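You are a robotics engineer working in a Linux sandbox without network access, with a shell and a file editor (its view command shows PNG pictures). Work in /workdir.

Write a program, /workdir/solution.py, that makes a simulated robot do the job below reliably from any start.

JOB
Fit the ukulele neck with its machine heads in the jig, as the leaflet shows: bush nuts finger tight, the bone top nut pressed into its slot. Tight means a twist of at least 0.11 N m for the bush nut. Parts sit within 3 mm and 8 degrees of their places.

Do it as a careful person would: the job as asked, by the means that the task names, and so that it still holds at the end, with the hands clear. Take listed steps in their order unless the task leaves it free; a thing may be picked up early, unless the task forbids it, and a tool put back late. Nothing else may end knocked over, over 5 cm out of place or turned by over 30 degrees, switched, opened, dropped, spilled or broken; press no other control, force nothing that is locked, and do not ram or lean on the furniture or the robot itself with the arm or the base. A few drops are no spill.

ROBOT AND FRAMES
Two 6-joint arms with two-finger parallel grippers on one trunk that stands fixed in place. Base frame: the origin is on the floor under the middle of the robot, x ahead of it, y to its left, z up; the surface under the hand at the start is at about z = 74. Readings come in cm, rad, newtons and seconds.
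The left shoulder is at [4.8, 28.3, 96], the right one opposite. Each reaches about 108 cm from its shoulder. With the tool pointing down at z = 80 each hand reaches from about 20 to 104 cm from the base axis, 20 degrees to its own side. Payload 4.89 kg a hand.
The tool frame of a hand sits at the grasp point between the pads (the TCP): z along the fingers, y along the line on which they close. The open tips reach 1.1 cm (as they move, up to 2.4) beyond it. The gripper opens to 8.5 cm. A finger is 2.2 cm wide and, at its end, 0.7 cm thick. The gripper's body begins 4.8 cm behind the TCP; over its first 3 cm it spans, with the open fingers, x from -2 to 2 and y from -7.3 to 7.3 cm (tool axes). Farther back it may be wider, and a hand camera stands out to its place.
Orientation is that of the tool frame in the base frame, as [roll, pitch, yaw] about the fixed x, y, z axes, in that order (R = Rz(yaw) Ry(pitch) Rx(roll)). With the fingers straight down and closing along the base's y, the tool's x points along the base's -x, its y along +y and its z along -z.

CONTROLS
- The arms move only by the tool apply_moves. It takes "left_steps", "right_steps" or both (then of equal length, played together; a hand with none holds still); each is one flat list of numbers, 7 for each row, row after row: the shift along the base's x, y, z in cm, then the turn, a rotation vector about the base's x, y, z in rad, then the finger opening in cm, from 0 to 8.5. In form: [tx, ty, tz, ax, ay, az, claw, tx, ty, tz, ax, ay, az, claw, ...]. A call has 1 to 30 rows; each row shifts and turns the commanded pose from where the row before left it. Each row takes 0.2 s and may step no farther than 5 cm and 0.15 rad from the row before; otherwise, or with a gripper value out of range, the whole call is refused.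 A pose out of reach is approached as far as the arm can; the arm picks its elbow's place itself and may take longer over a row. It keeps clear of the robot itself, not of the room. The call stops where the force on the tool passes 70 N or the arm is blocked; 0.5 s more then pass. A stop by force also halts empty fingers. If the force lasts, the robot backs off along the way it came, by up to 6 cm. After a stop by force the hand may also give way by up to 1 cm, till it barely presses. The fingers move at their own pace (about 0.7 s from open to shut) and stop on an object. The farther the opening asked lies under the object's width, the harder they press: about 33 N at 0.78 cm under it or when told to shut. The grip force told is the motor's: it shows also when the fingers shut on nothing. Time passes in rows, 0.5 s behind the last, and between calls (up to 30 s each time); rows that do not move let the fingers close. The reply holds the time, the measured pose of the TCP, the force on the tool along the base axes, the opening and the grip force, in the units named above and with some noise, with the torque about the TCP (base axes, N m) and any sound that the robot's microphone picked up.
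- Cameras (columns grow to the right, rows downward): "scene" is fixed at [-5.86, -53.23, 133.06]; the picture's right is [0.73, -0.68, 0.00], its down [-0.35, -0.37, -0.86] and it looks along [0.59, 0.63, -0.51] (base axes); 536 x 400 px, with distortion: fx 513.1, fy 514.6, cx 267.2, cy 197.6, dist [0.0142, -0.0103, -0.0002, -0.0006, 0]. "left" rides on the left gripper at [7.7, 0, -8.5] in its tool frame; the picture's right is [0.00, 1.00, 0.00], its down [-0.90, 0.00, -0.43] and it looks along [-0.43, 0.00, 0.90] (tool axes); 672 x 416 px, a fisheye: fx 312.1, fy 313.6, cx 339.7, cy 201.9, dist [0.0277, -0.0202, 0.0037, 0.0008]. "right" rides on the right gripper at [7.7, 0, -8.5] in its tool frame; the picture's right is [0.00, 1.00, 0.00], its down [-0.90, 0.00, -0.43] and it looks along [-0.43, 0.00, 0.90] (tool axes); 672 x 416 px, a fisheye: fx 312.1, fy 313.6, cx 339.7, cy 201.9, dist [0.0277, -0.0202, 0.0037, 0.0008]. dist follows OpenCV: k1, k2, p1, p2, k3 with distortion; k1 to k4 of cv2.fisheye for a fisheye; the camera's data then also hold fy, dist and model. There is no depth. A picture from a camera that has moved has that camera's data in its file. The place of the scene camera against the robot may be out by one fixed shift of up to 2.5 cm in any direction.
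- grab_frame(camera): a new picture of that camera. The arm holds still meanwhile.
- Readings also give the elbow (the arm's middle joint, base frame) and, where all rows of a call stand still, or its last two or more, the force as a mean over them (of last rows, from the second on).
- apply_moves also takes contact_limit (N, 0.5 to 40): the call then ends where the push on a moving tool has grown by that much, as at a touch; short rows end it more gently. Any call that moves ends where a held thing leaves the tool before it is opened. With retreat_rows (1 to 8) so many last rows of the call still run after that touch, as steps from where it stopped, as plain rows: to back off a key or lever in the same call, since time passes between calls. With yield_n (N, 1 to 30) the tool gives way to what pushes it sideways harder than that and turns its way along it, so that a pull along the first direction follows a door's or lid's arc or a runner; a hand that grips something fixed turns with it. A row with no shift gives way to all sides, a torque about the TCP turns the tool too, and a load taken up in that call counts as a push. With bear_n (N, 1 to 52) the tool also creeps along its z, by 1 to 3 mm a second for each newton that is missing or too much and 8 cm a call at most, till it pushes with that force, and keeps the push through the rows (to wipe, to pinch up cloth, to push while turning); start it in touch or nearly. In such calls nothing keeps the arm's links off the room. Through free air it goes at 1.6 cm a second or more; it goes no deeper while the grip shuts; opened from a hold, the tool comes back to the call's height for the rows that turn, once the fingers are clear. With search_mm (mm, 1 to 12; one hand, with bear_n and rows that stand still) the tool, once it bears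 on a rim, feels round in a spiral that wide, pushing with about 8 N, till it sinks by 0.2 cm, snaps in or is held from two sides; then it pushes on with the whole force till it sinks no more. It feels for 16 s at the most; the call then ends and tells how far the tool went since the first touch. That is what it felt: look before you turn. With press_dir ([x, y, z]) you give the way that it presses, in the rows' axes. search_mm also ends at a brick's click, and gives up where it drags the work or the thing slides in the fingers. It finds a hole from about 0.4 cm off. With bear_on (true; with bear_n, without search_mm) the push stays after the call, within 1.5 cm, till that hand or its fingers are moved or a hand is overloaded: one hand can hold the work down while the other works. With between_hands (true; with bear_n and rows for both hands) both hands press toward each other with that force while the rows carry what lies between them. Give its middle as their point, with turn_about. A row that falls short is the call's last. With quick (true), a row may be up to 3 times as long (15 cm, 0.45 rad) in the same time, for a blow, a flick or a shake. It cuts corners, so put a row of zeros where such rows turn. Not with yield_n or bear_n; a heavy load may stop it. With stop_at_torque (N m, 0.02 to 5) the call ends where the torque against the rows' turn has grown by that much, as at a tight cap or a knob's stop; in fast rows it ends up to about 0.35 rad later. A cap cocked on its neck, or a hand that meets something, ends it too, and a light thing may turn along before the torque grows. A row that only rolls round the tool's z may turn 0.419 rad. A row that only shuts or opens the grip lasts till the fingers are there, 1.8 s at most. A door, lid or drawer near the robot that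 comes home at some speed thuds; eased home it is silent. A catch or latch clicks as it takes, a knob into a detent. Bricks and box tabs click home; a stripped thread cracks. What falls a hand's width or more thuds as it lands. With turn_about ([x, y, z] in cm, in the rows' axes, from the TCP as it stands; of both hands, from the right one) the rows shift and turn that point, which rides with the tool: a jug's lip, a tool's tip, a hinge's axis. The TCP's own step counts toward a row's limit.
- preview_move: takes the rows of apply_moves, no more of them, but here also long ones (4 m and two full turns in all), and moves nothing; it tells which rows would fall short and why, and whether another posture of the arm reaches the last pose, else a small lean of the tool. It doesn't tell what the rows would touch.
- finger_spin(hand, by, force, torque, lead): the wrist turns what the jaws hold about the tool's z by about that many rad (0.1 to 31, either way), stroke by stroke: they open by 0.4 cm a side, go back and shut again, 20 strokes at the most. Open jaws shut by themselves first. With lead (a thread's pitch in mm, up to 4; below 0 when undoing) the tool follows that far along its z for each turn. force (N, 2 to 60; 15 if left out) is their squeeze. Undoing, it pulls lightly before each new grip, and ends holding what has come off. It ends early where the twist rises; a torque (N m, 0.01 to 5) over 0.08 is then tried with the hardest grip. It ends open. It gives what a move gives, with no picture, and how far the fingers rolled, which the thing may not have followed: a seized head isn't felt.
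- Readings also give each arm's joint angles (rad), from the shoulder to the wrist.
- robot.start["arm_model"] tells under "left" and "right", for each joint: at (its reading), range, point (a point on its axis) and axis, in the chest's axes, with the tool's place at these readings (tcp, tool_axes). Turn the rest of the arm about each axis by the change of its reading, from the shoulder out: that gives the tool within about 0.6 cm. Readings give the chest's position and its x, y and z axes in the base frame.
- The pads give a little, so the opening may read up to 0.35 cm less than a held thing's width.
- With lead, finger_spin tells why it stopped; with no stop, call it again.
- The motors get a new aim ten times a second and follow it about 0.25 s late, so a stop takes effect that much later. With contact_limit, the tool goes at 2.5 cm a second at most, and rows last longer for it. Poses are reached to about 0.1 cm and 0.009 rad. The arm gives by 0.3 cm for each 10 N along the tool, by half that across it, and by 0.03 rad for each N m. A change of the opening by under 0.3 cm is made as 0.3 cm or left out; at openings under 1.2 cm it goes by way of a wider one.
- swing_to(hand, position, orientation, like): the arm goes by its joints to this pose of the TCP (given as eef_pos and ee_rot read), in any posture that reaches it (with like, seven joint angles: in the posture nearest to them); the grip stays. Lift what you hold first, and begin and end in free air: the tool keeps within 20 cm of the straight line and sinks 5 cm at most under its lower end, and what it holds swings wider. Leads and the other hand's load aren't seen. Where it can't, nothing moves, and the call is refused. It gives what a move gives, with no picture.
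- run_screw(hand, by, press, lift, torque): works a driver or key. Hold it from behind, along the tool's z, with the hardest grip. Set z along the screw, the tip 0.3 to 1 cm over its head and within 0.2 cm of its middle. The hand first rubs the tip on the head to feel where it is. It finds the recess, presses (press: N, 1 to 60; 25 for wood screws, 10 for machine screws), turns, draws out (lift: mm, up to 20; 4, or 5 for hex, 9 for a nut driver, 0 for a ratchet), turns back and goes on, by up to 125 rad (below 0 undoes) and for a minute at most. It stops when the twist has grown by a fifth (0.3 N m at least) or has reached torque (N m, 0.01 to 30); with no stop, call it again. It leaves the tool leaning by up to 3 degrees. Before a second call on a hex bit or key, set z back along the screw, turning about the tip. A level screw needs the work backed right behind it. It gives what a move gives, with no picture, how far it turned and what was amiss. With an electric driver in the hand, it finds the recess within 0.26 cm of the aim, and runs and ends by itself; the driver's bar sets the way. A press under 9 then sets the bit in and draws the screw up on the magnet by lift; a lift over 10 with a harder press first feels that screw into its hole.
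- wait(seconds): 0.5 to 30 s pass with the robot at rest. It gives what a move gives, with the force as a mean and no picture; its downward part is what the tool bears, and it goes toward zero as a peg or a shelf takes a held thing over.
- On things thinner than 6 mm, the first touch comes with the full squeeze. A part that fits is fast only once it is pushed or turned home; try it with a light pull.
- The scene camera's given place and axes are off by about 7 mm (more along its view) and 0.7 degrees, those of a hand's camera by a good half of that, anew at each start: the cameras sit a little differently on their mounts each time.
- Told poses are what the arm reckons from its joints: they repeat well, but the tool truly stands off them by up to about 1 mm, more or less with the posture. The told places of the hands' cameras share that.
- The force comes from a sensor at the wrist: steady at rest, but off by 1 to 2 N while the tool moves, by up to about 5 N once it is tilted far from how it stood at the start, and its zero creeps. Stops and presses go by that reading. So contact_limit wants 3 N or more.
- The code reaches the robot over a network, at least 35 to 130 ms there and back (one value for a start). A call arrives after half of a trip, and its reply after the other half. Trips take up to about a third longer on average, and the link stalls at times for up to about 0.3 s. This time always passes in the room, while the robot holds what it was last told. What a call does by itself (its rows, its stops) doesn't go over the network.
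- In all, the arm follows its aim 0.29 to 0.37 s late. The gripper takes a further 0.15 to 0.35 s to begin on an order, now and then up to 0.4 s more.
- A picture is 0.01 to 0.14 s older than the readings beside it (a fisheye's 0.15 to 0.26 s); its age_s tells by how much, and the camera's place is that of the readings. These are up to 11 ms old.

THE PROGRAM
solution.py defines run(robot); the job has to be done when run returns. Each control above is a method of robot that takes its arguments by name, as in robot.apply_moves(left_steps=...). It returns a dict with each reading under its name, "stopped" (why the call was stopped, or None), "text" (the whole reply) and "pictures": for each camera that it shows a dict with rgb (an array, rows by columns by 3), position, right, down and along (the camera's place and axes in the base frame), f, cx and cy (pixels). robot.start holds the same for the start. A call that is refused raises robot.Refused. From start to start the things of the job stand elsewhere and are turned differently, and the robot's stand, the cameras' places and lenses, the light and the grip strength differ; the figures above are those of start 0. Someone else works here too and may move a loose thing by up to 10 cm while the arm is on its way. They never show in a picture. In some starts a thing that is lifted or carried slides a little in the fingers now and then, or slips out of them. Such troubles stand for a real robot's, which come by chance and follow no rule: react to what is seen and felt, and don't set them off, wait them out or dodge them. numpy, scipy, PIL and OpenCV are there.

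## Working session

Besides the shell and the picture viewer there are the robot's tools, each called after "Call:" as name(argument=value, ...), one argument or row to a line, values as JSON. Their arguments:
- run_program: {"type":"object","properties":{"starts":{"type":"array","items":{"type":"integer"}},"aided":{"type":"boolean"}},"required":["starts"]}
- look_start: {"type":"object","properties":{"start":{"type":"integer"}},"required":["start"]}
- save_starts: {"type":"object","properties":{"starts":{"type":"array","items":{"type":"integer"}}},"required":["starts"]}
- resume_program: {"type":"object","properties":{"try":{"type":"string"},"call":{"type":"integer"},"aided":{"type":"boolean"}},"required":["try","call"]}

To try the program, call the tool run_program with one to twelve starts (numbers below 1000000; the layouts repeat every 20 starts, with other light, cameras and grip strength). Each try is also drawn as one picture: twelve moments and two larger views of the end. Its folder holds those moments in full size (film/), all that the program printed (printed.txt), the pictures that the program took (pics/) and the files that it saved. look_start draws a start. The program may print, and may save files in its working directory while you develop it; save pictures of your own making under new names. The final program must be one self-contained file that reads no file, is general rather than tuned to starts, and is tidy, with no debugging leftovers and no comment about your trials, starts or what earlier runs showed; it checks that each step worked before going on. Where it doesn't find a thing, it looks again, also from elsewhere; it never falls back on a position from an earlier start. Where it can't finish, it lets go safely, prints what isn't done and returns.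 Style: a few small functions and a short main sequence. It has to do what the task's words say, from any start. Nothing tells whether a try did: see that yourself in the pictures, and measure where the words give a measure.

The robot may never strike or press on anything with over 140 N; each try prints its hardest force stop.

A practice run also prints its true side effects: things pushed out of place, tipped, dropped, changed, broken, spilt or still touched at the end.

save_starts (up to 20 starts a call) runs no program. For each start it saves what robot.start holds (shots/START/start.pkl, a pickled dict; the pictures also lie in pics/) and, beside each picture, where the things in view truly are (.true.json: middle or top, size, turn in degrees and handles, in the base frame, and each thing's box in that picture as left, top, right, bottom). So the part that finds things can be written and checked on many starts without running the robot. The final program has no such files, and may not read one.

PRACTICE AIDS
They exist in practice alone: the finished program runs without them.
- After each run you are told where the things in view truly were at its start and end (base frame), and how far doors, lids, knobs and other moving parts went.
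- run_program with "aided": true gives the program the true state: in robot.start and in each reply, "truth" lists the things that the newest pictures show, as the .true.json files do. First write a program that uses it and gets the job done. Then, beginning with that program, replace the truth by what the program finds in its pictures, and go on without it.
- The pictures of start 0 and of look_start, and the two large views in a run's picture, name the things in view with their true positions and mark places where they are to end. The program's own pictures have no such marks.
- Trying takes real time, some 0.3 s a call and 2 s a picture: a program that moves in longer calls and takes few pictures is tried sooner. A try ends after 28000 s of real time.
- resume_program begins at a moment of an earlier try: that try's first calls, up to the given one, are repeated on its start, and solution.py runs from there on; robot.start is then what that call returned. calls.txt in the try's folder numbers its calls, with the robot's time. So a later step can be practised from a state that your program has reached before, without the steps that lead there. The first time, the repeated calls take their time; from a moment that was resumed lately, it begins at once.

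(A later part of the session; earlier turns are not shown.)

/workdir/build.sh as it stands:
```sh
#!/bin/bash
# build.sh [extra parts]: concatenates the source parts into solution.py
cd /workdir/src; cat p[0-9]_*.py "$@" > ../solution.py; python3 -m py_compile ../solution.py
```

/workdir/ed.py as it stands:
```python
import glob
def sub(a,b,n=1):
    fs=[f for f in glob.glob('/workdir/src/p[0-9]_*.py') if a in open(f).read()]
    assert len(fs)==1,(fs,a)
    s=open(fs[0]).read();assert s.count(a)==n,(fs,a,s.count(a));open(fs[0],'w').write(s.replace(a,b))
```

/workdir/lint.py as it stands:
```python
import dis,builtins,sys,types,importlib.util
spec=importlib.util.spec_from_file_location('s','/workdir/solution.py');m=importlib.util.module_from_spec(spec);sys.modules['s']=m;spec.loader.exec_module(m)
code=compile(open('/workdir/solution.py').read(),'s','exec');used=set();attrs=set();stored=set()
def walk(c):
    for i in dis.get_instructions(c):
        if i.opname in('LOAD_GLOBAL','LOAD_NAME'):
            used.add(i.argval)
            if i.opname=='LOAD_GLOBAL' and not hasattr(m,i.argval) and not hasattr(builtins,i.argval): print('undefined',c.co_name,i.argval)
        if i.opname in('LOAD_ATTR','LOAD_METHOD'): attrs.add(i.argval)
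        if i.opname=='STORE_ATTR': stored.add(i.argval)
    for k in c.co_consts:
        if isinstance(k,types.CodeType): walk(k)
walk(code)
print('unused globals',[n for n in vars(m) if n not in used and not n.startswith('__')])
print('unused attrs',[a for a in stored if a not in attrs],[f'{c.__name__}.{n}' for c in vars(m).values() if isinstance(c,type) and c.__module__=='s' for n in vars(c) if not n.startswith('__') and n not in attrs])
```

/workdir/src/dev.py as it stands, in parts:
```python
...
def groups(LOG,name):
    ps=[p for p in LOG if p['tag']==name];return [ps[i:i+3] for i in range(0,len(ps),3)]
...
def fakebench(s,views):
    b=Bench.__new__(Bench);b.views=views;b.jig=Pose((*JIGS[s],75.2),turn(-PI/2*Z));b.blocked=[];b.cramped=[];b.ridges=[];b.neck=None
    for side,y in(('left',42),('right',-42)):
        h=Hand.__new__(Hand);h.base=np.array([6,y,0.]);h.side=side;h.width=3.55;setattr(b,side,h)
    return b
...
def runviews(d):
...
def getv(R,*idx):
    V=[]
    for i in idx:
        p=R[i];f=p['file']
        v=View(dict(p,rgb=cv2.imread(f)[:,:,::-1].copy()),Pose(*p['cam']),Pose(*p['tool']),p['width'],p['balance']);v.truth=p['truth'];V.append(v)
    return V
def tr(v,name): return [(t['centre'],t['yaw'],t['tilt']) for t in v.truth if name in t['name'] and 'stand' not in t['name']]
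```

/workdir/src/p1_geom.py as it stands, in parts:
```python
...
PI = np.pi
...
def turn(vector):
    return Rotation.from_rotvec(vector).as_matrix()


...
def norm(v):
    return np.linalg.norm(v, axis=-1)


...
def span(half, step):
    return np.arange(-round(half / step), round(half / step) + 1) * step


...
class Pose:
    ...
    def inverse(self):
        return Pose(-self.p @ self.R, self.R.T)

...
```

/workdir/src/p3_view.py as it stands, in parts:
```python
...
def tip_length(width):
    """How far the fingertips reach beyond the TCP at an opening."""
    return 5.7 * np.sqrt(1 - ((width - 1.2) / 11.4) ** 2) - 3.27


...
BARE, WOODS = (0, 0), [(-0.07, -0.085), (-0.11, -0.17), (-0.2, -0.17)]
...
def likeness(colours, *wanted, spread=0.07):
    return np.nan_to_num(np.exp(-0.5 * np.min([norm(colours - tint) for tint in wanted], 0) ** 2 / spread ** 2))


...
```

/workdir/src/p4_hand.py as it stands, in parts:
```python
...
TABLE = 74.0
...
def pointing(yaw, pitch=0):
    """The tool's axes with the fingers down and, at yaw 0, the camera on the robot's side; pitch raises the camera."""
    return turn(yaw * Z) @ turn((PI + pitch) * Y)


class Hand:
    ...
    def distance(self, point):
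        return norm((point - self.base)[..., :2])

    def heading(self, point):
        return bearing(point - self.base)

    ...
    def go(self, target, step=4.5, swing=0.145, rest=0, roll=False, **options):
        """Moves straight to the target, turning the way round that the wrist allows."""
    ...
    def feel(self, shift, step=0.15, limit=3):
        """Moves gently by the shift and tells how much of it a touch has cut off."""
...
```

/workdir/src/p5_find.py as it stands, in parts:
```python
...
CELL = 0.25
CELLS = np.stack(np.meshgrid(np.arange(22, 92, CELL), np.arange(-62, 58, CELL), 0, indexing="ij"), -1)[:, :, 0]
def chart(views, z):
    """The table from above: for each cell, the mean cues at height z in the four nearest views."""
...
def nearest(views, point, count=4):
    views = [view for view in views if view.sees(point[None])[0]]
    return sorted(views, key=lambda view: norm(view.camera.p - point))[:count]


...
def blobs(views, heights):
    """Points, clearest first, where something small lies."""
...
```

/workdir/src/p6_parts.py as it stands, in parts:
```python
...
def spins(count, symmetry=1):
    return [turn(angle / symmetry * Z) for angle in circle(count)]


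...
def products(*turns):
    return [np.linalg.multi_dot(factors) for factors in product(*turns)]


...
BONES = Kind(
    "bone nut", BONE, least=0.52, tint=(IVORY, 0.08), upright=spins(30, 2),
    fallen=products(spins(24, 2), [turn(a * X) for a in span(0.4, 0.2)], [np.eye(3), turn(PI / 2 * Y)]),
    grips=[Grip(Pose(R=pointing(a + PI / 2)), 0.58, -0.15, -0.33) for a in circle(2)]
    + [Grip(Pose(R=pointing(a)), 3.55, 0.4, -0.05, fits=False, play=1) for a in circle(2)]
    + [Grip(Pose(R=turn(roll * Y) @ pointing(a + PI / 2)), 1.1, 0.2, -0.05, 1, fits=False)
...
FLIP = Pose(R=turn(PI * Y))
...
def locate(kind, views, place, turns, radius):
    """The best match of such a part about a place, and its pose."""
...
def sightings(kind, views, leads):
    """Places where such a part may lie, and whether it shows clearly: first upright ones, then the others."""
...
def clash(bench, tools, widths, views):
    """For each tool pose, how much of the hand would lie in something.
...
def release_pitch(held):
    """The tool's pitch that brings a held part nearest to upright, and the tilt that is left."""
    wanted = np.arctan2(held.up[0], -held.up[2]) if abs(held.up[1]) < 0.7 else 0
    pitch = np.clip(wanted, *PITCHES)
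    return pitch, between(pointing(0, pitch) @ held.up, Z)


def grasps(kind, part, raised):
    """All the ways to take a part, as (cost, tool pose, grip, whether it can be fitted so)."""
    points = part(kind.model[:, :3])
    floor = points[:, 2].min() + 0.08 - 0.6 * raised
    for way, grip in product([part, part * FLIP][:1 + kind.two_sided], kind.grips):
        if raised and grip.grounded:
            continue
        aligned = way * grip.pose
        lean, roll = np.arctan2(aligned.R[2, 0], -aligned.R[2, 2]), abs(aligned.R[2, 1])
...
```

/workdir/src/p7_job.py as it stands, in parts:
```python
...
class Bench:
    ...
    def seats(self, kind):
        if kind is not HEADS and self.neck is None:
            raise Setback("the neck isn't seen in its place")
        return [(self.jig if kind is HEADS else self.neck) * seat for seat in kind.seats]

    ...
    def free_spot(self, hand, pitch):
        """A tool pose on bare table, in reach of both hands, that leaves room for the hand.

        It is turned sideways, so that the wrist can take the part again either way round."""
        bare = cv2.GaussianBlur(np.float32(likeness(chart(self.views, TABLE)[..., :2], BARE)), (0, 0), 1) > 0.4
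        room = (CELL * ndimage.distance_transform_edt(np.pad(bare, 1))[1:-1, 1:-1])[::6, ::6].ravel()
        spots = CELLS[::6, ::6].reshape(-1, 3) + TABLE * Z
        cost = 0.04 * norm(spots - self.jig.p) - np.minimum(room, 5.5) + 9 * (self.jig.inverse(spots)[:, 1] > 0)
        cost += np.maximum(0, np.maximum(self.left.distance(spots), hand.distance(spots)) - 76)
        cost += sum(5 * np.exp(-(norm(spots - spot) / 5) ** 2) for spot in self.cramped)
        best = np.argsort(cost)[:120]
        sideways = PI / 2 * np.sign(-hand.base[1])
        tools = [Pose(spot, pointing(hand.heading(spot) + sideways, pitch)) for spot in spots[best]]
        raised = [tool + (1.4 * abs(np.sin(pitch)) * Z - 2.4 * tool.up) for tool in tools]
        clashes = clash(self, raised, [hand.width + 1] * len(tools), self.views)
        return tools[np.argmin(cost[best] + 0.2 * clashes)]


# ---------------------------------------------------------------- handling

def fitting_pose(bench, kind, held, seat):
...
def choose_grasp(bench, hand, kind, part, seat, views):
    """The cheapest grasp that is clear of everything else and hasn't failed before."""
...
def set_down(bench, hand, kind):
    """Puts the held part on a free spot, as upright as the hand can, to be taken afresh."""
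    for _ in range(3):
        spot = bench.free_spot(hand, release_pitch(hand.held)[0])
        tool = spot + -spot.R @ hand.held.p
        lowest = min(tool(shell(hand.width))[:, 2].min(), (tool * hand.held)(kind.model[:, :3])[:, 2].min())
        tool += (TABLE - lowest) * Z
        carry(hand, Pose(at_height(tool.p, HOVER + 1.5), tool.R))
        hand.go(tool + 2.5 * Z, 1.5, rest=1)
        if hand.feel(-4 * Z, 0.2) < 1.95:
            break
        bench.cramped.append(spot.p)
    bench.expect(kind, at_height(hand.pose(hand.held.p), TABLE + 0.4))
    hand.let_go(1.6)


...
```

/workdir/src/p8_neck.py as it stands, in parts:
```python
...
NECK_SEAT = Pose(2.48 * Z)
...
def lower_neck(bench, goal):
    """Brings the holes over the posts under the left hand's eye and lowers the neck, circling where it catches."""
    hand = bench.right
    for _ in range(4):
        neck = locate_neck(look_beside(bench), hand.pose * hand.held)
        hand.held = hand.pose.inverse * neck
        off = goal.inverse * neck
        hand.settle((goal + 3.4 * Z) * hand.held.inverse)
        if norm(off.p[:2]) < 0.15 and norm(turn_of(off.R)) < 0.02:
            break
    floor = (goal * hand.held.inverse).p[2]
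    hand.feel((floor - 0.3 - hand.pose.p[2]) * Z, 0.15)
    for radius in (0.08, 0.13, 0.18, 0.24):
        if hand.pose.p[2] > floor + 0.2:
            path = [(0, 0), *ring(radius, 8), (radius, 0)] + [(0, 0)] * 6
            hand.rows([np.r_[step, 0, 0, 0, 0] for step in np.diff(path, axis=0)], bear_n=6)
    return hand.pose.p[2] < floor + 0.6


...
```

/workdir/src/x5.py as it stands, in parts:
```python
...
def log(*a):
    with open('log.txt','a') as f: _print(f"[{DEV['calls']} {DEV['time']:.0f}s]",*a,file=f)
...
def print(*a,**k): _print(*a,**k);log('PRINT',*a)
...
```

```bash
cd /workdir; python3 - <<'EOF'
from ed import sub
sub('''    fallen=products(spins(24, 2), [turn(a * X) for a in span(0.4, 0.2)], [np.eye(3), turn(PI / 2 * Y)]),
''','''    fallen=products(spins(24, 2), [turn(a * X) for a in (*span(0.4, 0.2), PI / 2)], [np.eye(3), turn(PI / 2 * Y)]),
''')
s=open('src/p6_parts.py').read()
a=s.index('def grasps(')
s=s[:a]+'''def awkwardness(kind, held, grip):
    """What speaks against holding a part so: the fingers foul it, or it won't stand once it is let go."""
    x, y, z = inside = (held(kind.model[:, :3]) - tip_length(grip.width) * Z).T
    in_the_way = np.any((abs(y) > grip.width / 2 + 0.15) & (abs(x) < 1.3 + 0.9 * (z < -3.5)) & (z < 0.2))
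    pitch, tilt = release_pitch(held)
    heights = pointing(0, pitch)[2] @ inside
    fall = max(0, heights.min() + 1.35 * abs(np.sin(pitch)))
    on_end = kind is BONES and np.ptp(heights) > 2.5
    return 2 * (in_the_way + 1.0 * on_end) + min(2 * (tilt / kind.steady) ** 2 + fall / kind.steady, 3 + tilt)


def grasps(kind, part, raised):
    """All the ways to take a part, as (cost, tool pose, the part's pose in it, grip, whether it can be fitted so)."""
    floor = part(kind.model[:, :3])[:, 2].min() + 0.08 - 0.6 * raised
    for way, grip in product([part, part * FLIP][:1 + kind.two_sided], kind.grips):
        if raised and grip.grounded or kind.two_sided and way.tilt > 1.8:
            continue
        aligned = way * grip.pose
        lean, roll = np.arctan2(aligned.R[2, 0], -aligned.R[2, 2]), abs(aligned.R[2, 1])
        level = min(abs(lean), way.tilt) < 0.2
        pitches = [lean] * int(-0.4 < lean < 0.8) + ([0.6] if level else [-0.45, -0.25, -0.12, 0])
        for pitch, offset in product(pitches if roll < 0.5 else [], span(grip.play, 0.2)):
            R = aligned.R @ turn((pitch - lean) * Y)
            middle = aligned.p + (grip.aside + offset) * R[:, 0]
            corner = 1.1 * abs(R[2, 0]) + (grip.width / 2 + 1) * roll
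            depth = min(grip.depth, (middle[2] - corner - floor) / -R[2, 2])
            if depth > grip.shallowest:
                tool = Pose(middle + (depth - tip_length(grip.width)) * R[:, 2], R)
                held = tool.inverse * way
                cost = (grip.cost + 0.6 * offset ** 2 + 4 * roll ** 2 + 3 * max(0, grip.shallowest + 0.2 - depth)
                        + level * abs(pitch - lean) + awkwardness(kind, held, grip))
                yield cost, tool, held, grip, grip.fits and pitch == lean and abs(offset) < 0.5


'''
s=s.replace("    return 2 * (in_the_way + 1.0 * on_end) + min(","    return 2 * in_the_way + 2 * on_end + min(")
open('src/p6_parts.py','w').write(s)
s=open('src/p7_job.py').read()
a=s.index('        bare = cv2.GaussianBlur');b=s.index('# ---------------------------------------------------------------- handling')
s=s[:a]+'''        bare = cv2.GaussianBlur(np.float32(likeness(chart(self.views, TABLE)[..., :2], BARE)), (0, 0), 1) > 0.4
        room = CELL * ndimage.distance_transform_edt(np.pad(bare, 1))[1:-1, 1:-1]
        spots = CELLS[::6, ::6].reshape(-1, 3) + TABLE * Z
        tools = [Pose(spot, pointing(hand.heading(spot) - PI / 2 * np.sign(hand.base[1]), pitch)) for spot in spots]
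        under_hand = np.array([tool(np.outer((0, -4, -8, -11), Z)) for tool in tools]) - CELLS[0, 0]
        room = ndimage.map_coordinates(room, under_hand.T[:2] / CELL, order=1).min(0)
        cost = 0.04 * norm(spots - self.jig.p) - np.minimum(room, 5.5) + 9 * (self.jig.inverse(spots)[:, 1] > 0)
        cost += np.maximum(0, np.maximum(self.left.distance(spots), hand.distance(spots)) - 76)
        cost += sum(5 * np.exp(-(norm(spots - spot) / 5) ** 2) for spot in self.cramped)
        best = np.argsort(cost)[:120]
        raised = [tools[k] + (1.4 * abs(np.sin(pitch)) * Z - 2.4 * tools[k].up) for k in best]
        clashes = clash(self, raised, [hand.width + 1] * len(best), self.views)
        return tools[best[np.argmin(cost[best] + 0.2 * clashes)]]


'''+s[b:]
open('src/p7_job.py','w').write(s)
sub('''        hand.go(tool + 2.5 * Z, 1.5, rest=1)
        if hand.feel(-4 * Z, 0.2) < 1.95:
''','''        if hand.feel(tool.p + 2.5 * Z - hand.pose.p, 0.5) < 0.4 and hand.feel(-4 * Z, 0.2) < 1.95:
''')
sub('''    for _ in range(3):
        spot = bench''','''    for _ in range(4):
        spot = bench''')
EOF
./build.sh; python3 lint.py; awk 'length>120{print FILENAME":"FNR": "length}' src/p*; tail -c 200 src/p6_parts.py | cat -A | tail -4; head -3 src/p7_job.py
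cat > src/t16.py <<'EOF'
from dev import *
import re,time
def last_survey(run,layout):
    R=runviews(run);idx=sorted(R);L=open(f'/workdir/runs/{run}/log.txt').read()
    sv=[int(x) for x in re.findall(r'\[(\d+) \d+s\] survey',L)]
    b=fakebench(layout,getv(R,*[i for i in idx if i<=sv[-1]][-12:]));b.neck=b.jig*NECK_SEAT
    return R,L,b
for run,lay in(('055_start252',12),('056_start252',12),('056_start257',17),('055_start254',14),('055_start251',11),('055_start255',15)):
    R,L,b=last_survey(run,lay);t=time.time()
    print(run,[b.free_spot(h,p).p[:2] for h,p in((b.left,1.22),(b.right,1.22),(b.left,.6),(b.left,0),(b.right,0))],round((time.time()-t)/5,1))
seat=b.neck*BONES.seats[0]
for name,Rr,z in(('up',np.eye(3),.55),('side',turn(PI/2*Y),.29),('down',turn(PI*Y),.55),('end',turn(PI/2*X),1.79)):
  for a in(0,1.2,2.5,4.4):
    P=Pose((55,30,74+z),turn(a*Z)@Rr);tool,held,grip,fits=choose_grasp(b,b.left,BONES,P,seat,[]);print(name,held,grip.width,fits,np.round(release_pitch(held),2))
for run,lay in(('056_start197',17),('056_start259',19)):
    R,L,b=last_survey(run,lay);V=b.views;leads=blobs(V,TABLE+np.array([.4,1,1.6]));leads=[l for l in leads[:60] if nearest(V,l)]
    print(run,[tr(v,'bone') for v in V if tr(v,'bone')][:1],[(p.round(1),c) for p,c in sightings(BONES,V,leads)][:4])
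    m=list(re.finditer(r'locate bone nut \[#(\d+),#(\d+),#(\d+)\] array\(\[([^\]]*)\]',L))
    for m in m[-8:]:
        W=getv(R,*map(int,m.groups()[:3]));p=np.array([float(x) for x in m[4].split(',')])
        if tr(W[0],'bone') and tr(W[0],'bone')[0][0][2]>75.5: print('  ',p,locate(BONES,W,p,BONES.upright+BONES.fallen,2.6),tr(W[0],'bone'))
EOF
cd src; python3 t16.py
```

```text
unused globals ['run']
unused attrs [] []
                        + level * abs(pitch - lean) + awkwardness(kind, held, grip))$
                yield cost, tool, held, grip, grip.fits and pitch == lean and abs(offset) < 0.5$
$
$
# ---------------------------------------------------------------- the bench

class Bench:
055_start252 [array([56.5, 22. ]), array([59.5, 11.5]), array([56.5, 20.5]), array([58. , 14.5]), array([58., 13.])] 1.0
056_start252 [array([53.5, 44.5]), array([53.5, 17.5]), array([56.5, 29.5]), array([58. , 26.5]), array([52., 16.])] 0.9
056_start257 [array([49. , 35.5]), array([46., 19.]), array([49., 31.]), array([52. , 26.5]), array([43., 22.])] 0.9
055_start254 [array([62.5, 16. ]), array([64.,  4.]), array([62.5, 14.5]), array([62.5, 16. ]), array([61., 10.])] 1.0
055_start251 [array([47.5, 20.5]), array([52. ,  5.5]), array([52.,  4.]), array([52.,  4.]), array([52.,  4.])] 0.9
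055_start255 [array([62.5, 25. ]), array([61. , 11.5]), array([62.5, 25. ]), array([62.5, 23.5]), array([56.5, 14.5])] 1.0
up <[0.   0.   2.57] yaw -90.0 tilt 180.0> 0.58 True [-0.  0.]
up <[0.   0.   2.57] yaw 90.0 tilt 180.0> 0.58 True [-0.  0.]
up <[0.   0.   2.57] yaw -90.0 tilt 180.0> 0.58 True [-0.  0.]
up <[0.   0.   2.57] yaw -90.0 tilt 180.0> 0.58 True [-0.  0.]
side <[0.  0.  2.1] yaw 180.0 tilt 90.0> 3.55 False [-0.3   1.27]
side <[-0.8   0.    2.33] yaw -0.0 tilt 96.9> 3.55 False [1.22 0.23]
side <[-0.8   0.    2.33] yaw -0.0 tilt 96.9> 3.55 False [1.22 0.23]
side <[-0.8   0.    2.33] yaw -0.0 tilt 96.9> 3.55 False [1.22 0.23]
down <[0.   0.   1.97] yaw 0.0 tilt 6.9> 3.55 False [1.22 1.8 ]
down <[0.4  0.   2.12] yaw -180.0 tilt 25.8> 3.55 False [1.22 1.47]
down <[0.4  0.   2.12] yaw 0.0 tilt 25.8> 3.55 False [1.22 1.47]
down <[0.4  0.   2.12] yaw -180.0 tilt 25.8> 3.55 False [1.22 1.47]
end <[-0.6   0.    2.57] yaw -90.0 tilt 104.3> 0.58 False [1.22 0.1 ]
end <[0.   0.   2.57] yaw 90.0 tilt 90.0> 0.58 False [-0.3   1.27]
end <[-0.6   0.    2.57] yaw -90.0 tilt 104.3> 0.58 False [1.22 0.1 ]
end <[-0.6   0.    2.57] yaw -90.0 tilt 104.3> 0.58 False [1.22 0.1 ]
056_start197 [[([42.9, 23.2, 75.8], -27.0, 90)]] [(array([ 83.2, -52.5,  75.9]), np.False_), (array([51.1,  6.6, 74.3]), np.False_), (array([51.2, 18.5, 74.5]), np.False_)]
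   [50.86 18.18 74.83] (np.float64(0.3960107080636263), <[51.37 17.53 75.68] yaw -33.7 tilt 87.4>) [([42.9, 23.2, 75.8], -27.0, 90)]
   [41.4  29.43 74.46] (np.float64(0.3783099556963851), <[41.38 29.41 75.07] yaw 103.2 tilt 0.0>) [([42.9, 23.2, 75.8], -27.0, 90)]
   [50.93  6.71 74.74] (np.float64(0.40927734499227936), <[50.99  6.49 74.52] yaw -87.1 tilt 180.0>) [([42.9, 23.2, 75.8], -27.0, 90)]
   [47.91 12.28 74.55] (np.float64(0.3568353011140729), <[48.23 13.12 75.04] yaw 8.0 tilt 79.4>) [([42.9, 23.2, 75.8], -27.0, 90)]
   [31.27 36.48 73.98] (np.float64(-0.22615221451077422), <[32.5  34.36 73.69] yaw 164.1 tilt 90.0>) [([42.9, 23.2, 75.8], -27.0, 90)]
   [31.54 45.14 76.24] (np.float64(-0.22043407299375278), <[32.72 45.   75.49] yaw 150.2 tilt 90.0>) [([42.9, 23.2, 75.8], -27.0, 90)]
   [51.08  6.59 74.33] (np.float64(0.38169341046476724), <[50.97  6.49 74.5 ] yaw 93.0 tilt 0.0>) [([42.9, 23.2, 75.8], -27.0, 90)]
   [51.19 18.54 74.5 ] (np.float64(0.3801621839625901), <[51.28 17.53 75.33] yaw -31.5 tilt 89.4>) [([42.9, 23.2, 75.8], -27.0, 90)]
056_start259 [[([43.1, 42.5, 75.8], -178.0, 90)]] [(array([43. , 42.5, 75.2]), np.True_), (array([91.4, -6. , 76.7]), np.False_), (array([85.5, 41. , 75.8]), np.False_), (array([83.1,  1.5, 75.8]), np.False_)]
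   [55.16  4.6  74.57] (np.float64(0.39469417393578077), <[54.9   4.68 74.77] yaw 157.5 tilt 21.0>) [([43.1, 42.5, 75.8], -178.0, 90)]
   [50.2  27.1  75.19] (np.float64(0.42610705582487485), <[49.34 27.14 74.8 ] yaw -3.3 tilt 90.0>) [([43.1, 42.5, 75.8], -178.0, 90)]
   [55.05 18.58 74.5 ] (np.float64(0.36903375958331125), <[54.44 18.48 74.74] yaw 88.6 tilt 90.0>) [([43.1, 42.5, 75.8], -178.0, 90)]
   [61.73 22.45 74.96] (np.float64(0.39862409643947566), <[62.54 22.86 75.24] yaw 17.9 tilt 26.1>) [([43.1, 42.5, 75.8], -178.0, 90)]
   [50.19 27.03 75.16] (np.float64(0.42571216666684514), <[49.35 27.16 74.78] yaw 83.5 tilt 90.0>) [([43.1, 42.5, 75.8], -178.0, 90)]
   [80.16 14.03 74.41] (np.float64(0.5066201893315069), <[80.14 13.16 75.12] yaw -169.8 tilt 180.0>) [([43.1, 42.5, 75.8], -178.0, 90)]
   [54.32 18.43 74.76] (np.float64(0.36924566805769926), <[54.49 18.48 74.75] yaw 150.4 tilt 90.0>) [([43.1, 42.5, 75.8], -178.0, 90)]
   [81.74 12.82 76.9 ] (np.float64(0.44669030842615853), <[80.79 10.46 77.84] yaw -77.2 tilt 88.5>) [([43.1, 42.5, 75.8], -178.0, 90)]
```

```bash
cd /workdir && ls && wc -l solution.py src/p* && ls runs 2>/dev/null | tail -5; cat build.sh
```

```text
__pycache__
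an.sh
bones.py
build.sh
ed.py
ins.py
lg.sh
lint.py
mem.sh
pics
runs
shots
solution.py
src
src_bak1
src_bak2
src_bak3
src_bak4
src_old
start0
tr.py
v
vt.py
  1323 solution.py
    96 src/p1_geom.py
   100 src/p2_models.py
   203 src/p3_view.py
   157 src/p4_hand.py
    61 src/p5_find.py
   217 src/p6_parts.py
   250 src/p7_job.py
   239 src/p8_neck.py
  2646 total
056_start220
056_start234
056_start252
056_start257
056_start259
#!/bin/bash
# build.sh [extra parts]: concatenates the source parts into solution.py
cd /workdir/src; cat p[0-9]_*.py "$@" > ../solution.py; python3 -m py_compile ../solution.py
```

```bash
cd /workdir && cat src/p7_job.py
```

```text
# ---------------------------------------------------------------- the bench

class Bench:
    """The hands and what they have seen. The left one assembles; the right one brings what is far."""

    def __init__(self, robot):
        self.left, self.right = Hand(robot, "left"), Hand(robot, "right")
        self.jig = self.neck = None                 # their poses; the neck's only while it sits on the jig
        self.neck_rest = None                       # where the neck lay
        self.views = self.sightings = None          # the last survey, and the loose parts in it
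        self.surveys, self.stale = 0, True
        self.inspection = self.inspected = None     # the last close views of the jig, and the reply they go with
        self.blocked = []                           # tool poses at which a grasp failed
        self.cramped = []                           # spots where the hand met something as it put a part down
        self.refuted = []                           # places where a closer look found nothing
        self.ridges = []                            # where the washers' ridges stand
        self.turned_home = set()                    # the nuts that have reached the torque
        self.nudges, self.presses, self.snapped = 0, 0, False

    def use(self, hand):
        (self.left if hand is self.right else self.right).park()
        return hand

    def survey(self):
        """Looks over the whole table, each time from other places."""
        shift, yaw = ((0, 0), (4, 0.9), (-4, -0.9))[self.surveys % 3]
        self.surveys += 1
        self.sightings = None
        views = self.views = []
        for hand, ys in ((self.right, (-34, -18, -2)), (self.left, (42, 24, 6))):
            places = [(48, y) for y in ys] + [(68, y) for y in ys[::-1]]
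            views += self.use(hand).look_from([Pose((x, y + shift, 94), pointing(yaw, 0.2)) for x, y in places])
        if self.jig is None:
            guess = find_jig(views)
            guesses = [guess * Pose(R=turn(a * Z)) for a in span(0.06, 0.03)]
            quality, jig = search(JIG, nearest(views, guess.p), guesses, shifts(0.7, 0.1, span(0.3, 0.3)), LEVEL)
            if quality < 0.45:
                raise Setback("the jig isn't found")
            self.jig = jig
        leads = blobs(views, TABLE + np.array([0.4, 1, 1.6] + [4.1, 4.9] * (self.neck is not None)))
        leads = leads[(self.jig.inverse(leads)[:, :2] < (46, 12)).all(1)]
        leads = [lead for lead in leads[:60] if nearest(views, lead)]
        self.sightings = {kind: sightings(kind, views, leads) for kind in (HEADS, WASHERS, NUTS, BONES)}
        self.stale = False

    def inspect(self):
        """Views of the jig, from which it or the neck on it is measured anew."""
        if self.inspected is not self.left.reply:
            views = self.use(self.left).hover(self.jig(2 * X), HOVER + 1)
            if self.inspection is None:
                self.jig = search(JIG, views, [self.jig], shifts(0.3, 0.1), LEVEL)[1]
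            seat = self.jig * NECK_SEAT
            quality, neck = search(NECK, views, [seat * Pose(R=turn(a * Z)) for a in span(0.04, 0.02)],
                                   shifts(0.3, 0.1, np.arange(-0.3, 2.5, 0.15)), LEVEL)
            self.neck = neck if quality > 0.33 and norm(neck.p - seat.p) < 0.35 else None
            self.inspection, self.inspected = views, self.left.reply
        return self.inspection

    def seats(self, kind):
        if kind is not HEADS and self.neck is None:
            raise Setback("the neck isn't seen in its place")
        return [(self.jig if kind is HEADS else self.neck) * seat for seat in kind.seats]

    def find(self, kind, filled):
        """The hand for the next loose part of a kind, its pose, and close views of it."""
        taken = [seat.p for seat in filled]
        for place, clear in self.sightings[kind]:
            if all(norm(place - other) > 1 for other in taken + self.refuted):
                hand = self.use(self.left if self.left.distance(place) < REACH else self.right)
                clear_of_leaflet = place - max(0, self.jig.inverse(place)[1] - 3) * self.jig.R[:, 1]
                views = hand.hover(clear_of_leaflet, max(HOVER, place[2] + 7))
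                quality, pose = locate(kind, views, place, kind.upright + kind.fallen, kind.radius + 0.6)
                if quality > kind.least and all(norm(pose.p - other) > 1 for other in taken):
                    self.refuted = []
                    return hand, pose, views
                self.refuted.append(place)
                if clear:
                    raise Setback(f"a {kind.name} isn't where it was last seen")
        self.refuted = []
        raise Setback(f"no loose {kind.name} is found")

    def expect(self, kind, place):
        """Notes where a part was let go, to be looked for there first."""
        self.sightings[kind] = chain([(place, True)], self.sightings[kind])

    def free_spot(self, hand, pitch):
        """A tool pose on bare table, in reach of both hands, that leaves room for the hand.

        It is turned sideways, so that the wrist can take the part again either way round."""
        bare = cv2.GaussianBlur(np.float32(likeness(chart(self.views, TABLE)[..., :2], BARE)), (0, 0), 1) > 0.4
        room = CELL * ndimage.distance_transform_edt(np.pad(bare, 1))[1:-1, 1:-1]
        spots = CELLS[::6, ::6].reshape(-1, 3) + TABLE * Z
        tools = [Pose(spot, pointing(hand.heading(spot) - PI / 2 * np.sign(hand.base[1]), pitch)) for spot in spots]
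        under_hand = np.array([tool(np.outer((0, -4, -8, -11), Z)) for tool in tools]) - CELLS[0, 0]
        room = ndimage.map_coordinates(room, under_hand.T[:2] / CELL, order=1).min(0)
        cost = 0.04 * norm(spots - self.jig.p) - np.minimum(room, 5.5) + 9 * (self.jig.inverse(spots)[:, 1] > 0)
        cost += np.maximum(0, np.maximum(self.left.distance(spots), hand.distance(spots)) - 76)
        cost += sum(5 * np.exp(-(norm(spots - spot) / 5) ** 2) for spot in self.cramped)
        best = np.argsort(cost)[:120]
        raised = [tools[k] + (1.4 * abs(np.sin(pitch)) * Z - 2.4 * tools[k].up) for k in best]
        clashes = clash(self, raised, [hand.width + 1] * len(best), self.views)
        return tools[best[np.argmin(cost[best] + 0.2 * clashes)]]


# ---------------------------------------------------------------- handling

def fitting_pose(bench, kind, held, seat):
    """The handiest tool pose that puts a held part in its seat, and its cost."""
    tools = [seat * Pose(R=R) * held.inverse for R in spins(kind.turns)]
    costs = [0.02 * abs(bench.left.wrist(tool)) + 9 * (abs(bench.left.wrist(tool)) > WRIST)
             + 0.1 * max(0, (bench.jig.inverse * tool)([7.7 * X, -25 * Z])[:, 1].max() - 6) for tool in tools]
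    return tools[np.argmin(costs)], min(costs)


def alike(tool, other):
    """How nearly two tool poses put the fingertips in the same places, from 0 to 1."""
    apart, askew = norm(tool(2.4 * Z) - other(2.4 * Z)), norm(np.cross(tool.R[:, 1], other.R[:, 1]))
    return np.exp(-(apart / 0.6) ** 2 - (askew / 0.4) ** 2)


def choose_grasp(bench, hand, kind, part, seat, views):
    """The cheapest grasp that is clear of everything else and hasn't failed before."""
    options = []
    for cost, tool, held, grip, fits in grasps(kind, part, on_ridge(bench, kind, part)):
        if abs(hand.wrist(tool)) < WRIST:
            fitting = fitting_pose(bench, kind, held, seat)[1] if fits and hand is bench.left else 9
            cost += 2 * sum(alike(tool, failed) for failed in bench.blocked)
            options.append((cost + min(fitting, 1.5), tool, held, grip, fitting < 1.5))
    options = sorted(options, key=lambda option: option[0])[:500]
    if not options:
        raise Setback(f"the {kind.name} lies so that it can't be taken")
    clashes = clash(bench, [option[1] for option in options], [option[3].width + 1.2 for option in options],
                    views + nearest(bench.views, part.p))
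    return options[np.argmin([option[0] + 0.5 * more for option, more in zip(options, clashes)])][1:]


def take(bench, hand, tool, grip, spare, gap=1.2):
    """Feels down to a grasp, or to `spare` short of it, and shuts the fingers; true if they hold the part."""
    hand.claw, start = grip.width + gap, tool + -2.5 * tool.up
    hand.travel(Pose(at_height(start.p, max(HOVER, start.p[2] + 2)), tool.R))
    if hand.feel(start.p - hand.pose.p, 0.5) < 0.4:
        hand.settle(start, 0.07)
        hand.tare = hand.weigh()
        if hand.feel(2.5 * tool.up, 0.25) < spare:
            if grip.grounded:
                hand.feel(-0.6 * Z)
                hand.go(hand.pose + -0.2 * Z)
            hand.grip(grip.shut)
            if hand.holds and abs(hand.width - grip.width) < 0.3:
                return True
            hand.grip(hand.width + gap)
    bench.blocked.append(tool)
    hand.draw_back()
    return False


def comes_away(hand):
    """Lifts a small part a little; where something heavier comes with it, puts it back and lets go."""
    hand.go(hand.pose + 0.5 * Z)
    if hand.weigh() - hand.tare < 1.45:
        return True
    hand.feel(-0.6 * Z)
    hand.let_go()
    return False


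def carry(hand, tool):
    """Takes what is held to a tool pose and makes sure that it is still there."""
    hand.travel(tool)
    if not hand.holds:
        raise Setback("the part has slipped out")


def check_hold(hand, kind):
    """Measures the part in the fingers; false if it has slid."""
    views, held = [hand.look_inside()], hand.held
    spin, still = 0.3 * (kind is HEADS) + 0.001, 0.002
    quality, seen = search(kind.model, views, [held * Pose(R=turn(a * Z)) for a in span(spin, 0.05)], shifts(0, 1),
                           (0.1, still, still, still, still, spin))
    slides = np.array([(x, 0, z) for x in span(1.4, 0.07) for z in span(1.2, 0.3)])
    other, slid = search(kind.model, views, [Pose(held.p, turn(a * Y) @ held.R) for a in span(0.5, 0.1)], slides,
                         (0.2, still, 0.2, still, 0.1, spin))
    firm = quality > max(0.25, 0.7 * other) and abs(seen.p[0] - held.p[0]) < 0.2
    hand.held = seen if firm else slid
    return firm


def insert(hand, tool, slack):
    """Lowers the held part into its seat, trying a little aside where it catches."""
    hand.go(tool + 3.2 * Z, 1)
    hand.settle(tool + 2.6 * Z, 0.07)
    if hand.feel(-1.5 * Z, 0.25) > 0.3:
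        return False
    for aside in [(0, 0)] + ring(0.08, 4) + ring(0.15, 6):
        hand.settle(tool + at_height(aside, 1.1))
        if hand.feel((tool.p[2] - 0.15 - hand.pose.p[2]) * Z, 0.1) < slack + 0.15:
            return True
        hand.go(hand.pose + 0.5 * Z)
    return False


def set_down(bench, hand, kind):
    """Puts the held part on a free spot, as upright as the hand can, to be taken afresh."""
    for _ in range(4):
        spot = bench.free_spot(hand, release_pitch(hand.held)[0])
        tool = spot + -spot.R @ hand.held.p
        lowest = min(tool(shell(hand.width))[:, 2].min(), (tool * hand.held)(kind.model[:, :3])[:, 2].min())
        tool += (TABLE - lowest) * Z
        carry(hand, Pose(at_height(tool.p, HOVER + 1.5), tool.R))
        if hand.feel(tool.p + 2.5 * Z - hand.pose.p, 0.5) < 0.4 and hand.feel(-4 * Z, 0.2) < 1.95:
            break
        bench.cramped.append(spot.p)
    bench.expect(kind, at_height(hand.pose(hand.held.p), TABLE + 0.4))
    hand.let_go(1.6)


def bring(bench, kind, seat, filled):
    """Takes a loose part and puts it in the seat, or else on a free spot."""
    hand, part, views = bench.find(kind, filled)
    if on_ridge(bench, kind, part):
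        bench.ridges.append(part.p)
    tool, held, grip, fits = choose_grasp(bench, hand, kind, part, seat, views)
    depth = tip_length(grip.width) - held(grip.pose.p)[2]
    if not take(bench, hand, tool, grip, max(0.15, depth - grip.shallowest)):
        return bench.expect(kind, part.p)
    hand.kind, hand.held = kind, held + (tool.p - hand.pose.p) @ tool.R * (1, 0, 1)
    if not comes_away(hand):
        bench.blocked.append(tool)
        return bench.expect(kind, part.p)
    if fits:
        tool = fitting_pose(bench, kind, hand.held, seat)[0]
        carry(hand, Pose(at_height(tool.p, HOVER + 1.5 * (kind is HEADS)), tool.R))
        if check_hold(hand, kind) and insert(hand, fitting_pose(bench, kind, hand.held, seat)[0], kind.slack):
            bench.expect(kind, seat.p + 0.5 * Z)
            return hand.let_go()
        hand.rise(HOVER + 1.5)
    set_down(bench, hand, kind)


def fill(bench, kind):
    """Brings a part to the next empty seat; true once none is empty."""
    views = bench.inspect()
    filled, empty = [], []
    for seat in bench.seats(kind):
        (filled if seated(kind, views, seat) else empty).append(seat)
    if empty:
        bring(bench, kind, empty[0], filled)
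    return not empty
```

```bash
cd /workdir && cat src/p8_neck.py
```

```text
# ---------------------------------------------------------------- the neck

NECK_SEAT = Pose(2.48 * Z)
NECK_GRIPS = [Grip(Pose((14.5, 0, tip_length(4) - 0.35), pointing(yaw)), 3.95, 0, 0) for yaw in (PI, 0)]


def locate_neck(views, guess):
    turns = products([turn(a * Z) @ guess.R for a in span(0.06, 0.03)], [turn(a * Y) for a in span(0.09, 0.03)],
                     [turn(a * X) for a in span(0.24, 0.24)])
    quality, neck = search(NECK, views, [Pose(guess.p, R) for R in turns], shifts(1.2, 0.15, span(1.5, 0.3)))
    if quality < 0.4:
        raise Setback("the neck isn't found")
    return neck


def take_neck(bench, guess):
    """Grips the neck at its centre of weight."""
    hand = bench.use(bench.right)
    neck = locate_neck(hand.hover(guess(6 * X), HOVER + 3), guess)
    grip = min(NECK_GRIPS, key=lambda grip: abs(hand.wrist(neck * grip.pose)) > WRIST)
    if not take(bench, hand, neck * grip.pose, grip, 0.6, gap=2.5):
        raise Setback("the grip on the neck missed")
    hand.kind, hand.held = None, hand.pose.inverse * neck
    hand.held.p[1] = -hand.held.R[1] @ at_height(grip.pose.p, 0)
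    bench.neck_rest = bench.neck_rest or neck


def carry_neck(bench, goal):
    """Brings the neck level and high above a pose, turning it in front of the jig."""
    hand, height = bench.right, bench.jig.p[2] + 6.4
    neck = hand.pose * hand.held
    way = [Pose(at_height(neck.p, height), neck.R), Pose(at_height(neck.p, height), turn(neck.yaw * Z))]
    if abs(wrap(neck.yaw - goal.yaw)) > 0.4:
        pivot = at_height(bench.jig((14.5, -18, 0)), height)
        way += [Pose(pivot, turn(yaw * Z)) * Pose(-14.5 * X) for yaw in (neck.yaw, goal.yaw)]
    for pose in way + [Pose(at_height(goal.p, height), turn(goal.yaw * Z))]:
        hand.go(pose * hand.held.inverse, 1.5, 0.07)
        if not hand.holds:
            raise Setback("the neck has slipped out")


def look_beside(bench):
    """Two views of the pockets from the side away from the heel."""
    return bench.left.look_from([bench.jig * Pose((-2, 0, 11.8), pointing(yaw)) for yaw in (-0.8, 0.8)])


def lower_neck(bench, goal):
    """Brings the holes over the posts under the left hand's eye and lowers the neck, circling where it catches."""
    hand = bench.right
    for _ in range(4):
        neck = locate_neck(look_beside(bench), hand.pose * hand.held)
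        hand.held = hand.pose.inverse * neck
        off = goal.inverse * neck
        hand.settle((goal + 3.4 * Z) * hand.held.inverse)
        if norm(off.p[:2]) < 0.15 and norm(turn_of(off.R)) < 0.02:
            break
    floor = (goal * hand.held.inverse).p[2]
    hand.feel((floor - 0.3 - hand.pose.p[2]) * Z, 0.15)
    for radius in (0.08, 0.13, 0.18, 0.24):
        if hand.pose.p[2] > floor + 0.2:
            path = [(0, 0), *ring(radius, 8), (radius, 0)] + [(0, 0)] * 6
            hand.rows([np.r_[step, 0, 0, 0, 0] for step in np.diff(path, axis=0)], bear_n=6)
    return hand.pose.p[2] < floor + 0.6


def put_neck_back(bench):
    hand = bench.right
    hand.rise(HOVER)
    bench.left.park()
    carry_neck(bench, bench.neck_rest)
    hand.feel((TABLE + 1.2 - (hand.pose * hand.held).p[2]) * Z, 0.25)
    hand.let_go(2.2)


def fit_neck(bench):
    """Puts the neck on the posts; true once it is seen there."""
    bench.inspect()
    if bench.neck is not None:
        return True
    guess = find_neck(bench.views)
    guess = locate_neck(nearest(bench.views, guess(5 * X), 5), guess)
    if norm((guess.p - bench.jig.p)[:2]) < 9:
        take_neck(bench, guess)
        put_neck_back(bench)
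        raise Setback("the neck lay askew on the jig")
    if fill(bench, HEADS):
        views = look_beside(bench)
        jig = search(JIG, views, [bench.jig], shifts(0.2, 0.1), LEVEL)[1]
        posts = [fit(HEAD, jig * seat, views, (1, 1, 0.001, 0.001, 0.001, 0.5)).p for seat in HEADS.seats]
        take_neck(bench, guess)
        goal = Pose(np.mean(posts, 0), jig.R) * NECK_SEAT
        carry_neck(bench, goal)
        if not lower_neck(bench, goal):
            put_neck_back(bench)
            raise Setback("the neck caught on the posts")
        bench.right.let_go(2.2)
        bench.left.rise(HOVER + 10)
        bench.stale = True
    return False


# ---------------------------------------------------------------- tightening and pressing

TWIST = 0.17
PRESS = 28


def spin_nut(hand, seat, yaw, angle):
    """Turns the nut on a seat, which stands at a yaw, up to three times by the angle; true if it came home."""
    def grasp():
        return hand.handiest(Pose(seat.p + (tip_length(1.6) - 0.08) * Z, pointing(yaw + a)) for a in circle(6))
    hand.claw = 2.7
    hand.travel(Pose(at_height(seat.p, HOVER), grasp().R))
    hand.settle(grasp() + 2.6 * Z, 0.07)
    if hand.feel(-2.6 * Z, 0.3) > 0.4:
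        raise Setback("the fingers met something beside a nut")
    for _ in range(3 if angle > 0 else 1):
        hand.settle(grasp())
        home, yaw = hand.spin(angle, TWIST if angle > 0 else 1), hand.pose.yaw
        if home:
            break
    hand.let_go(0.3)
    return home


def straighten(bench):
    """Where the neck has swung off the jig's middle line, shuts the fingers round it there; true if it lay straight."""
    if abs(bench.jig.inverse(bench.neck(NECK_GRIPS[0].pose.p))[1]) < 0.14 + 0.02 * bench.nudges:
        return True
    bench.nudges += 1
    tool = bench.left.handiest(bench.jig * NECK_SEAT * grip.pose for grip in NECK_GRIPS)
    if take(bench, bench.left, tool, NECK_GRIPS[0], 0.6, gap=2.5):
        bench.left.let_go(2.2)
    return False


def tighten(bench):
    """Turns the next loose nut on; true once all have reached the torque and sit on their washers."""
    if not (fill(bench, NUTS) and straighten(bench)):
        return False
    for k, seat in enumerate(bench.seats(NUTS)):
        nut = seated(NUTS, bench.inspect(), seat)
        if k not in bench.turned_home:
            if spin_nut(bench.left, seat, nut.yaw, 18):
                bench.turned_home.add(k)
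            return False
        if (nut.p - seat.p)[2] > 0.25:
            bench.turned_home.remove(k)
            spin_nut(bench.left, seat, nut.yaw, -5)
            return False
    return True


def press(hand, bone, force):
    """Presses on the bone nut with the shut fingers; true if it snaps home and stays there."""
    tool = hand.handiest(Pose(bone.p + (0.55 + tip_length(0)) * Z, pointing(bone.yaw + a)) for a in circle(2))
    hand.claw, hand.sounds = 0, ""
    hand.travel(Pose(at_height(tool.p, HOVER + 1), tool.R))
    hand.settle(tool + 0.8 * Z, 0.07)
    if hand.feel(-1.3 * Z) < 0.9:
        hand.rows([STILL] * 15, bear_n=force)
    hand.draw_back()
    return hand.sounds.rfind("snap") > hand.sounds.rfind("pop")


def fit_bone(bench):
    """Sets the bone nut into its slot and presses it; true once it has snapped in or stands right down."""
    if not fill(bench, BONES):
        bench.presses, bench.snapped = 0, False
        return False
    seat, = bench.seats(BONES)
    bone = seated(BONES, bench.inspect(), seat)
    if bench.snapped or bench.presses > 2 and (bone.p - seat.p)[2] < 0.07:
        return True
    bench.snapped = press(bench.left, bone, min(PRESS + 5 * bench.presses, 40))
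    bench.presses += 1
    return False


# ---------------------------------------------------------------- the job

def recover(bench):
    """Puts down whatever is still held and raises the hands."""
    for hand in (bench.left, bench.right):
        if hand.held is not None and hand.holds:
            hand.rise(HOVER + 1.5)
            if hand.kind is None:
                put_neck_back(bench)
            else:
                set_down(bench, hand, hand.kind)
        hand.held = None
        hand.rise(HOVER + 2)
        hand.claw = OPEN


def work(step, bench):
    """One go at a step, after a fresh look over the table if that is due."""
    if bench.stale:
        recover(bench)
        bench.survey()
    return step(bench)


def withdraw(bench):
    recover(bench)
    bench.left.park()
    bench.right.park()
    return True


def persist(bench, action, tries):
    """Repeats an action until it finds its work done."""
    for _ in range(tries):
        try:
            if action(bench):
                return True
        except (Setback, bench.left.robot.Refused) as setback:
            print(f"Trying again: {setback}")
            bench.stale = True
    return False


STEPS = (("machine heads into the jig", partial(fill, kind=HEADS), 36),
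         ("neck onto the posts", fit_neck, 14),
         ("washers onto the posts", partial(fill, kind=WASHERS), 40),
         ("bush nuts onto the posts", partial(fill, kind=NUTS), 40),
         ("bush nuts tight", tighten, 32),
         ("bone nut into its slot", fit_bone, 24))


def run(robot):
    bench = Bench(robot)
    for k, (name, step, tries) in enumerate(STEPS):
        if not persist(bench, partial(work, step), tries):
            print("Not done:", "; ".join(name for name, *_ in STEPS[k:]))
            break
        print("Done:", name)
    if not persist(bench, withdraw, 4):
        print("Not done: hands clear")
```

```bash
cd /workdir && ./build.sh && python3 lint.py && md5sum solution.py && cp solution.py v/solution_057.py && cp -r src src_bak5
```

```text
unused globals ['run']
unused attrs [] []
f6b31be8860cb4ae4b839aa5d3f708be  solution.py
```

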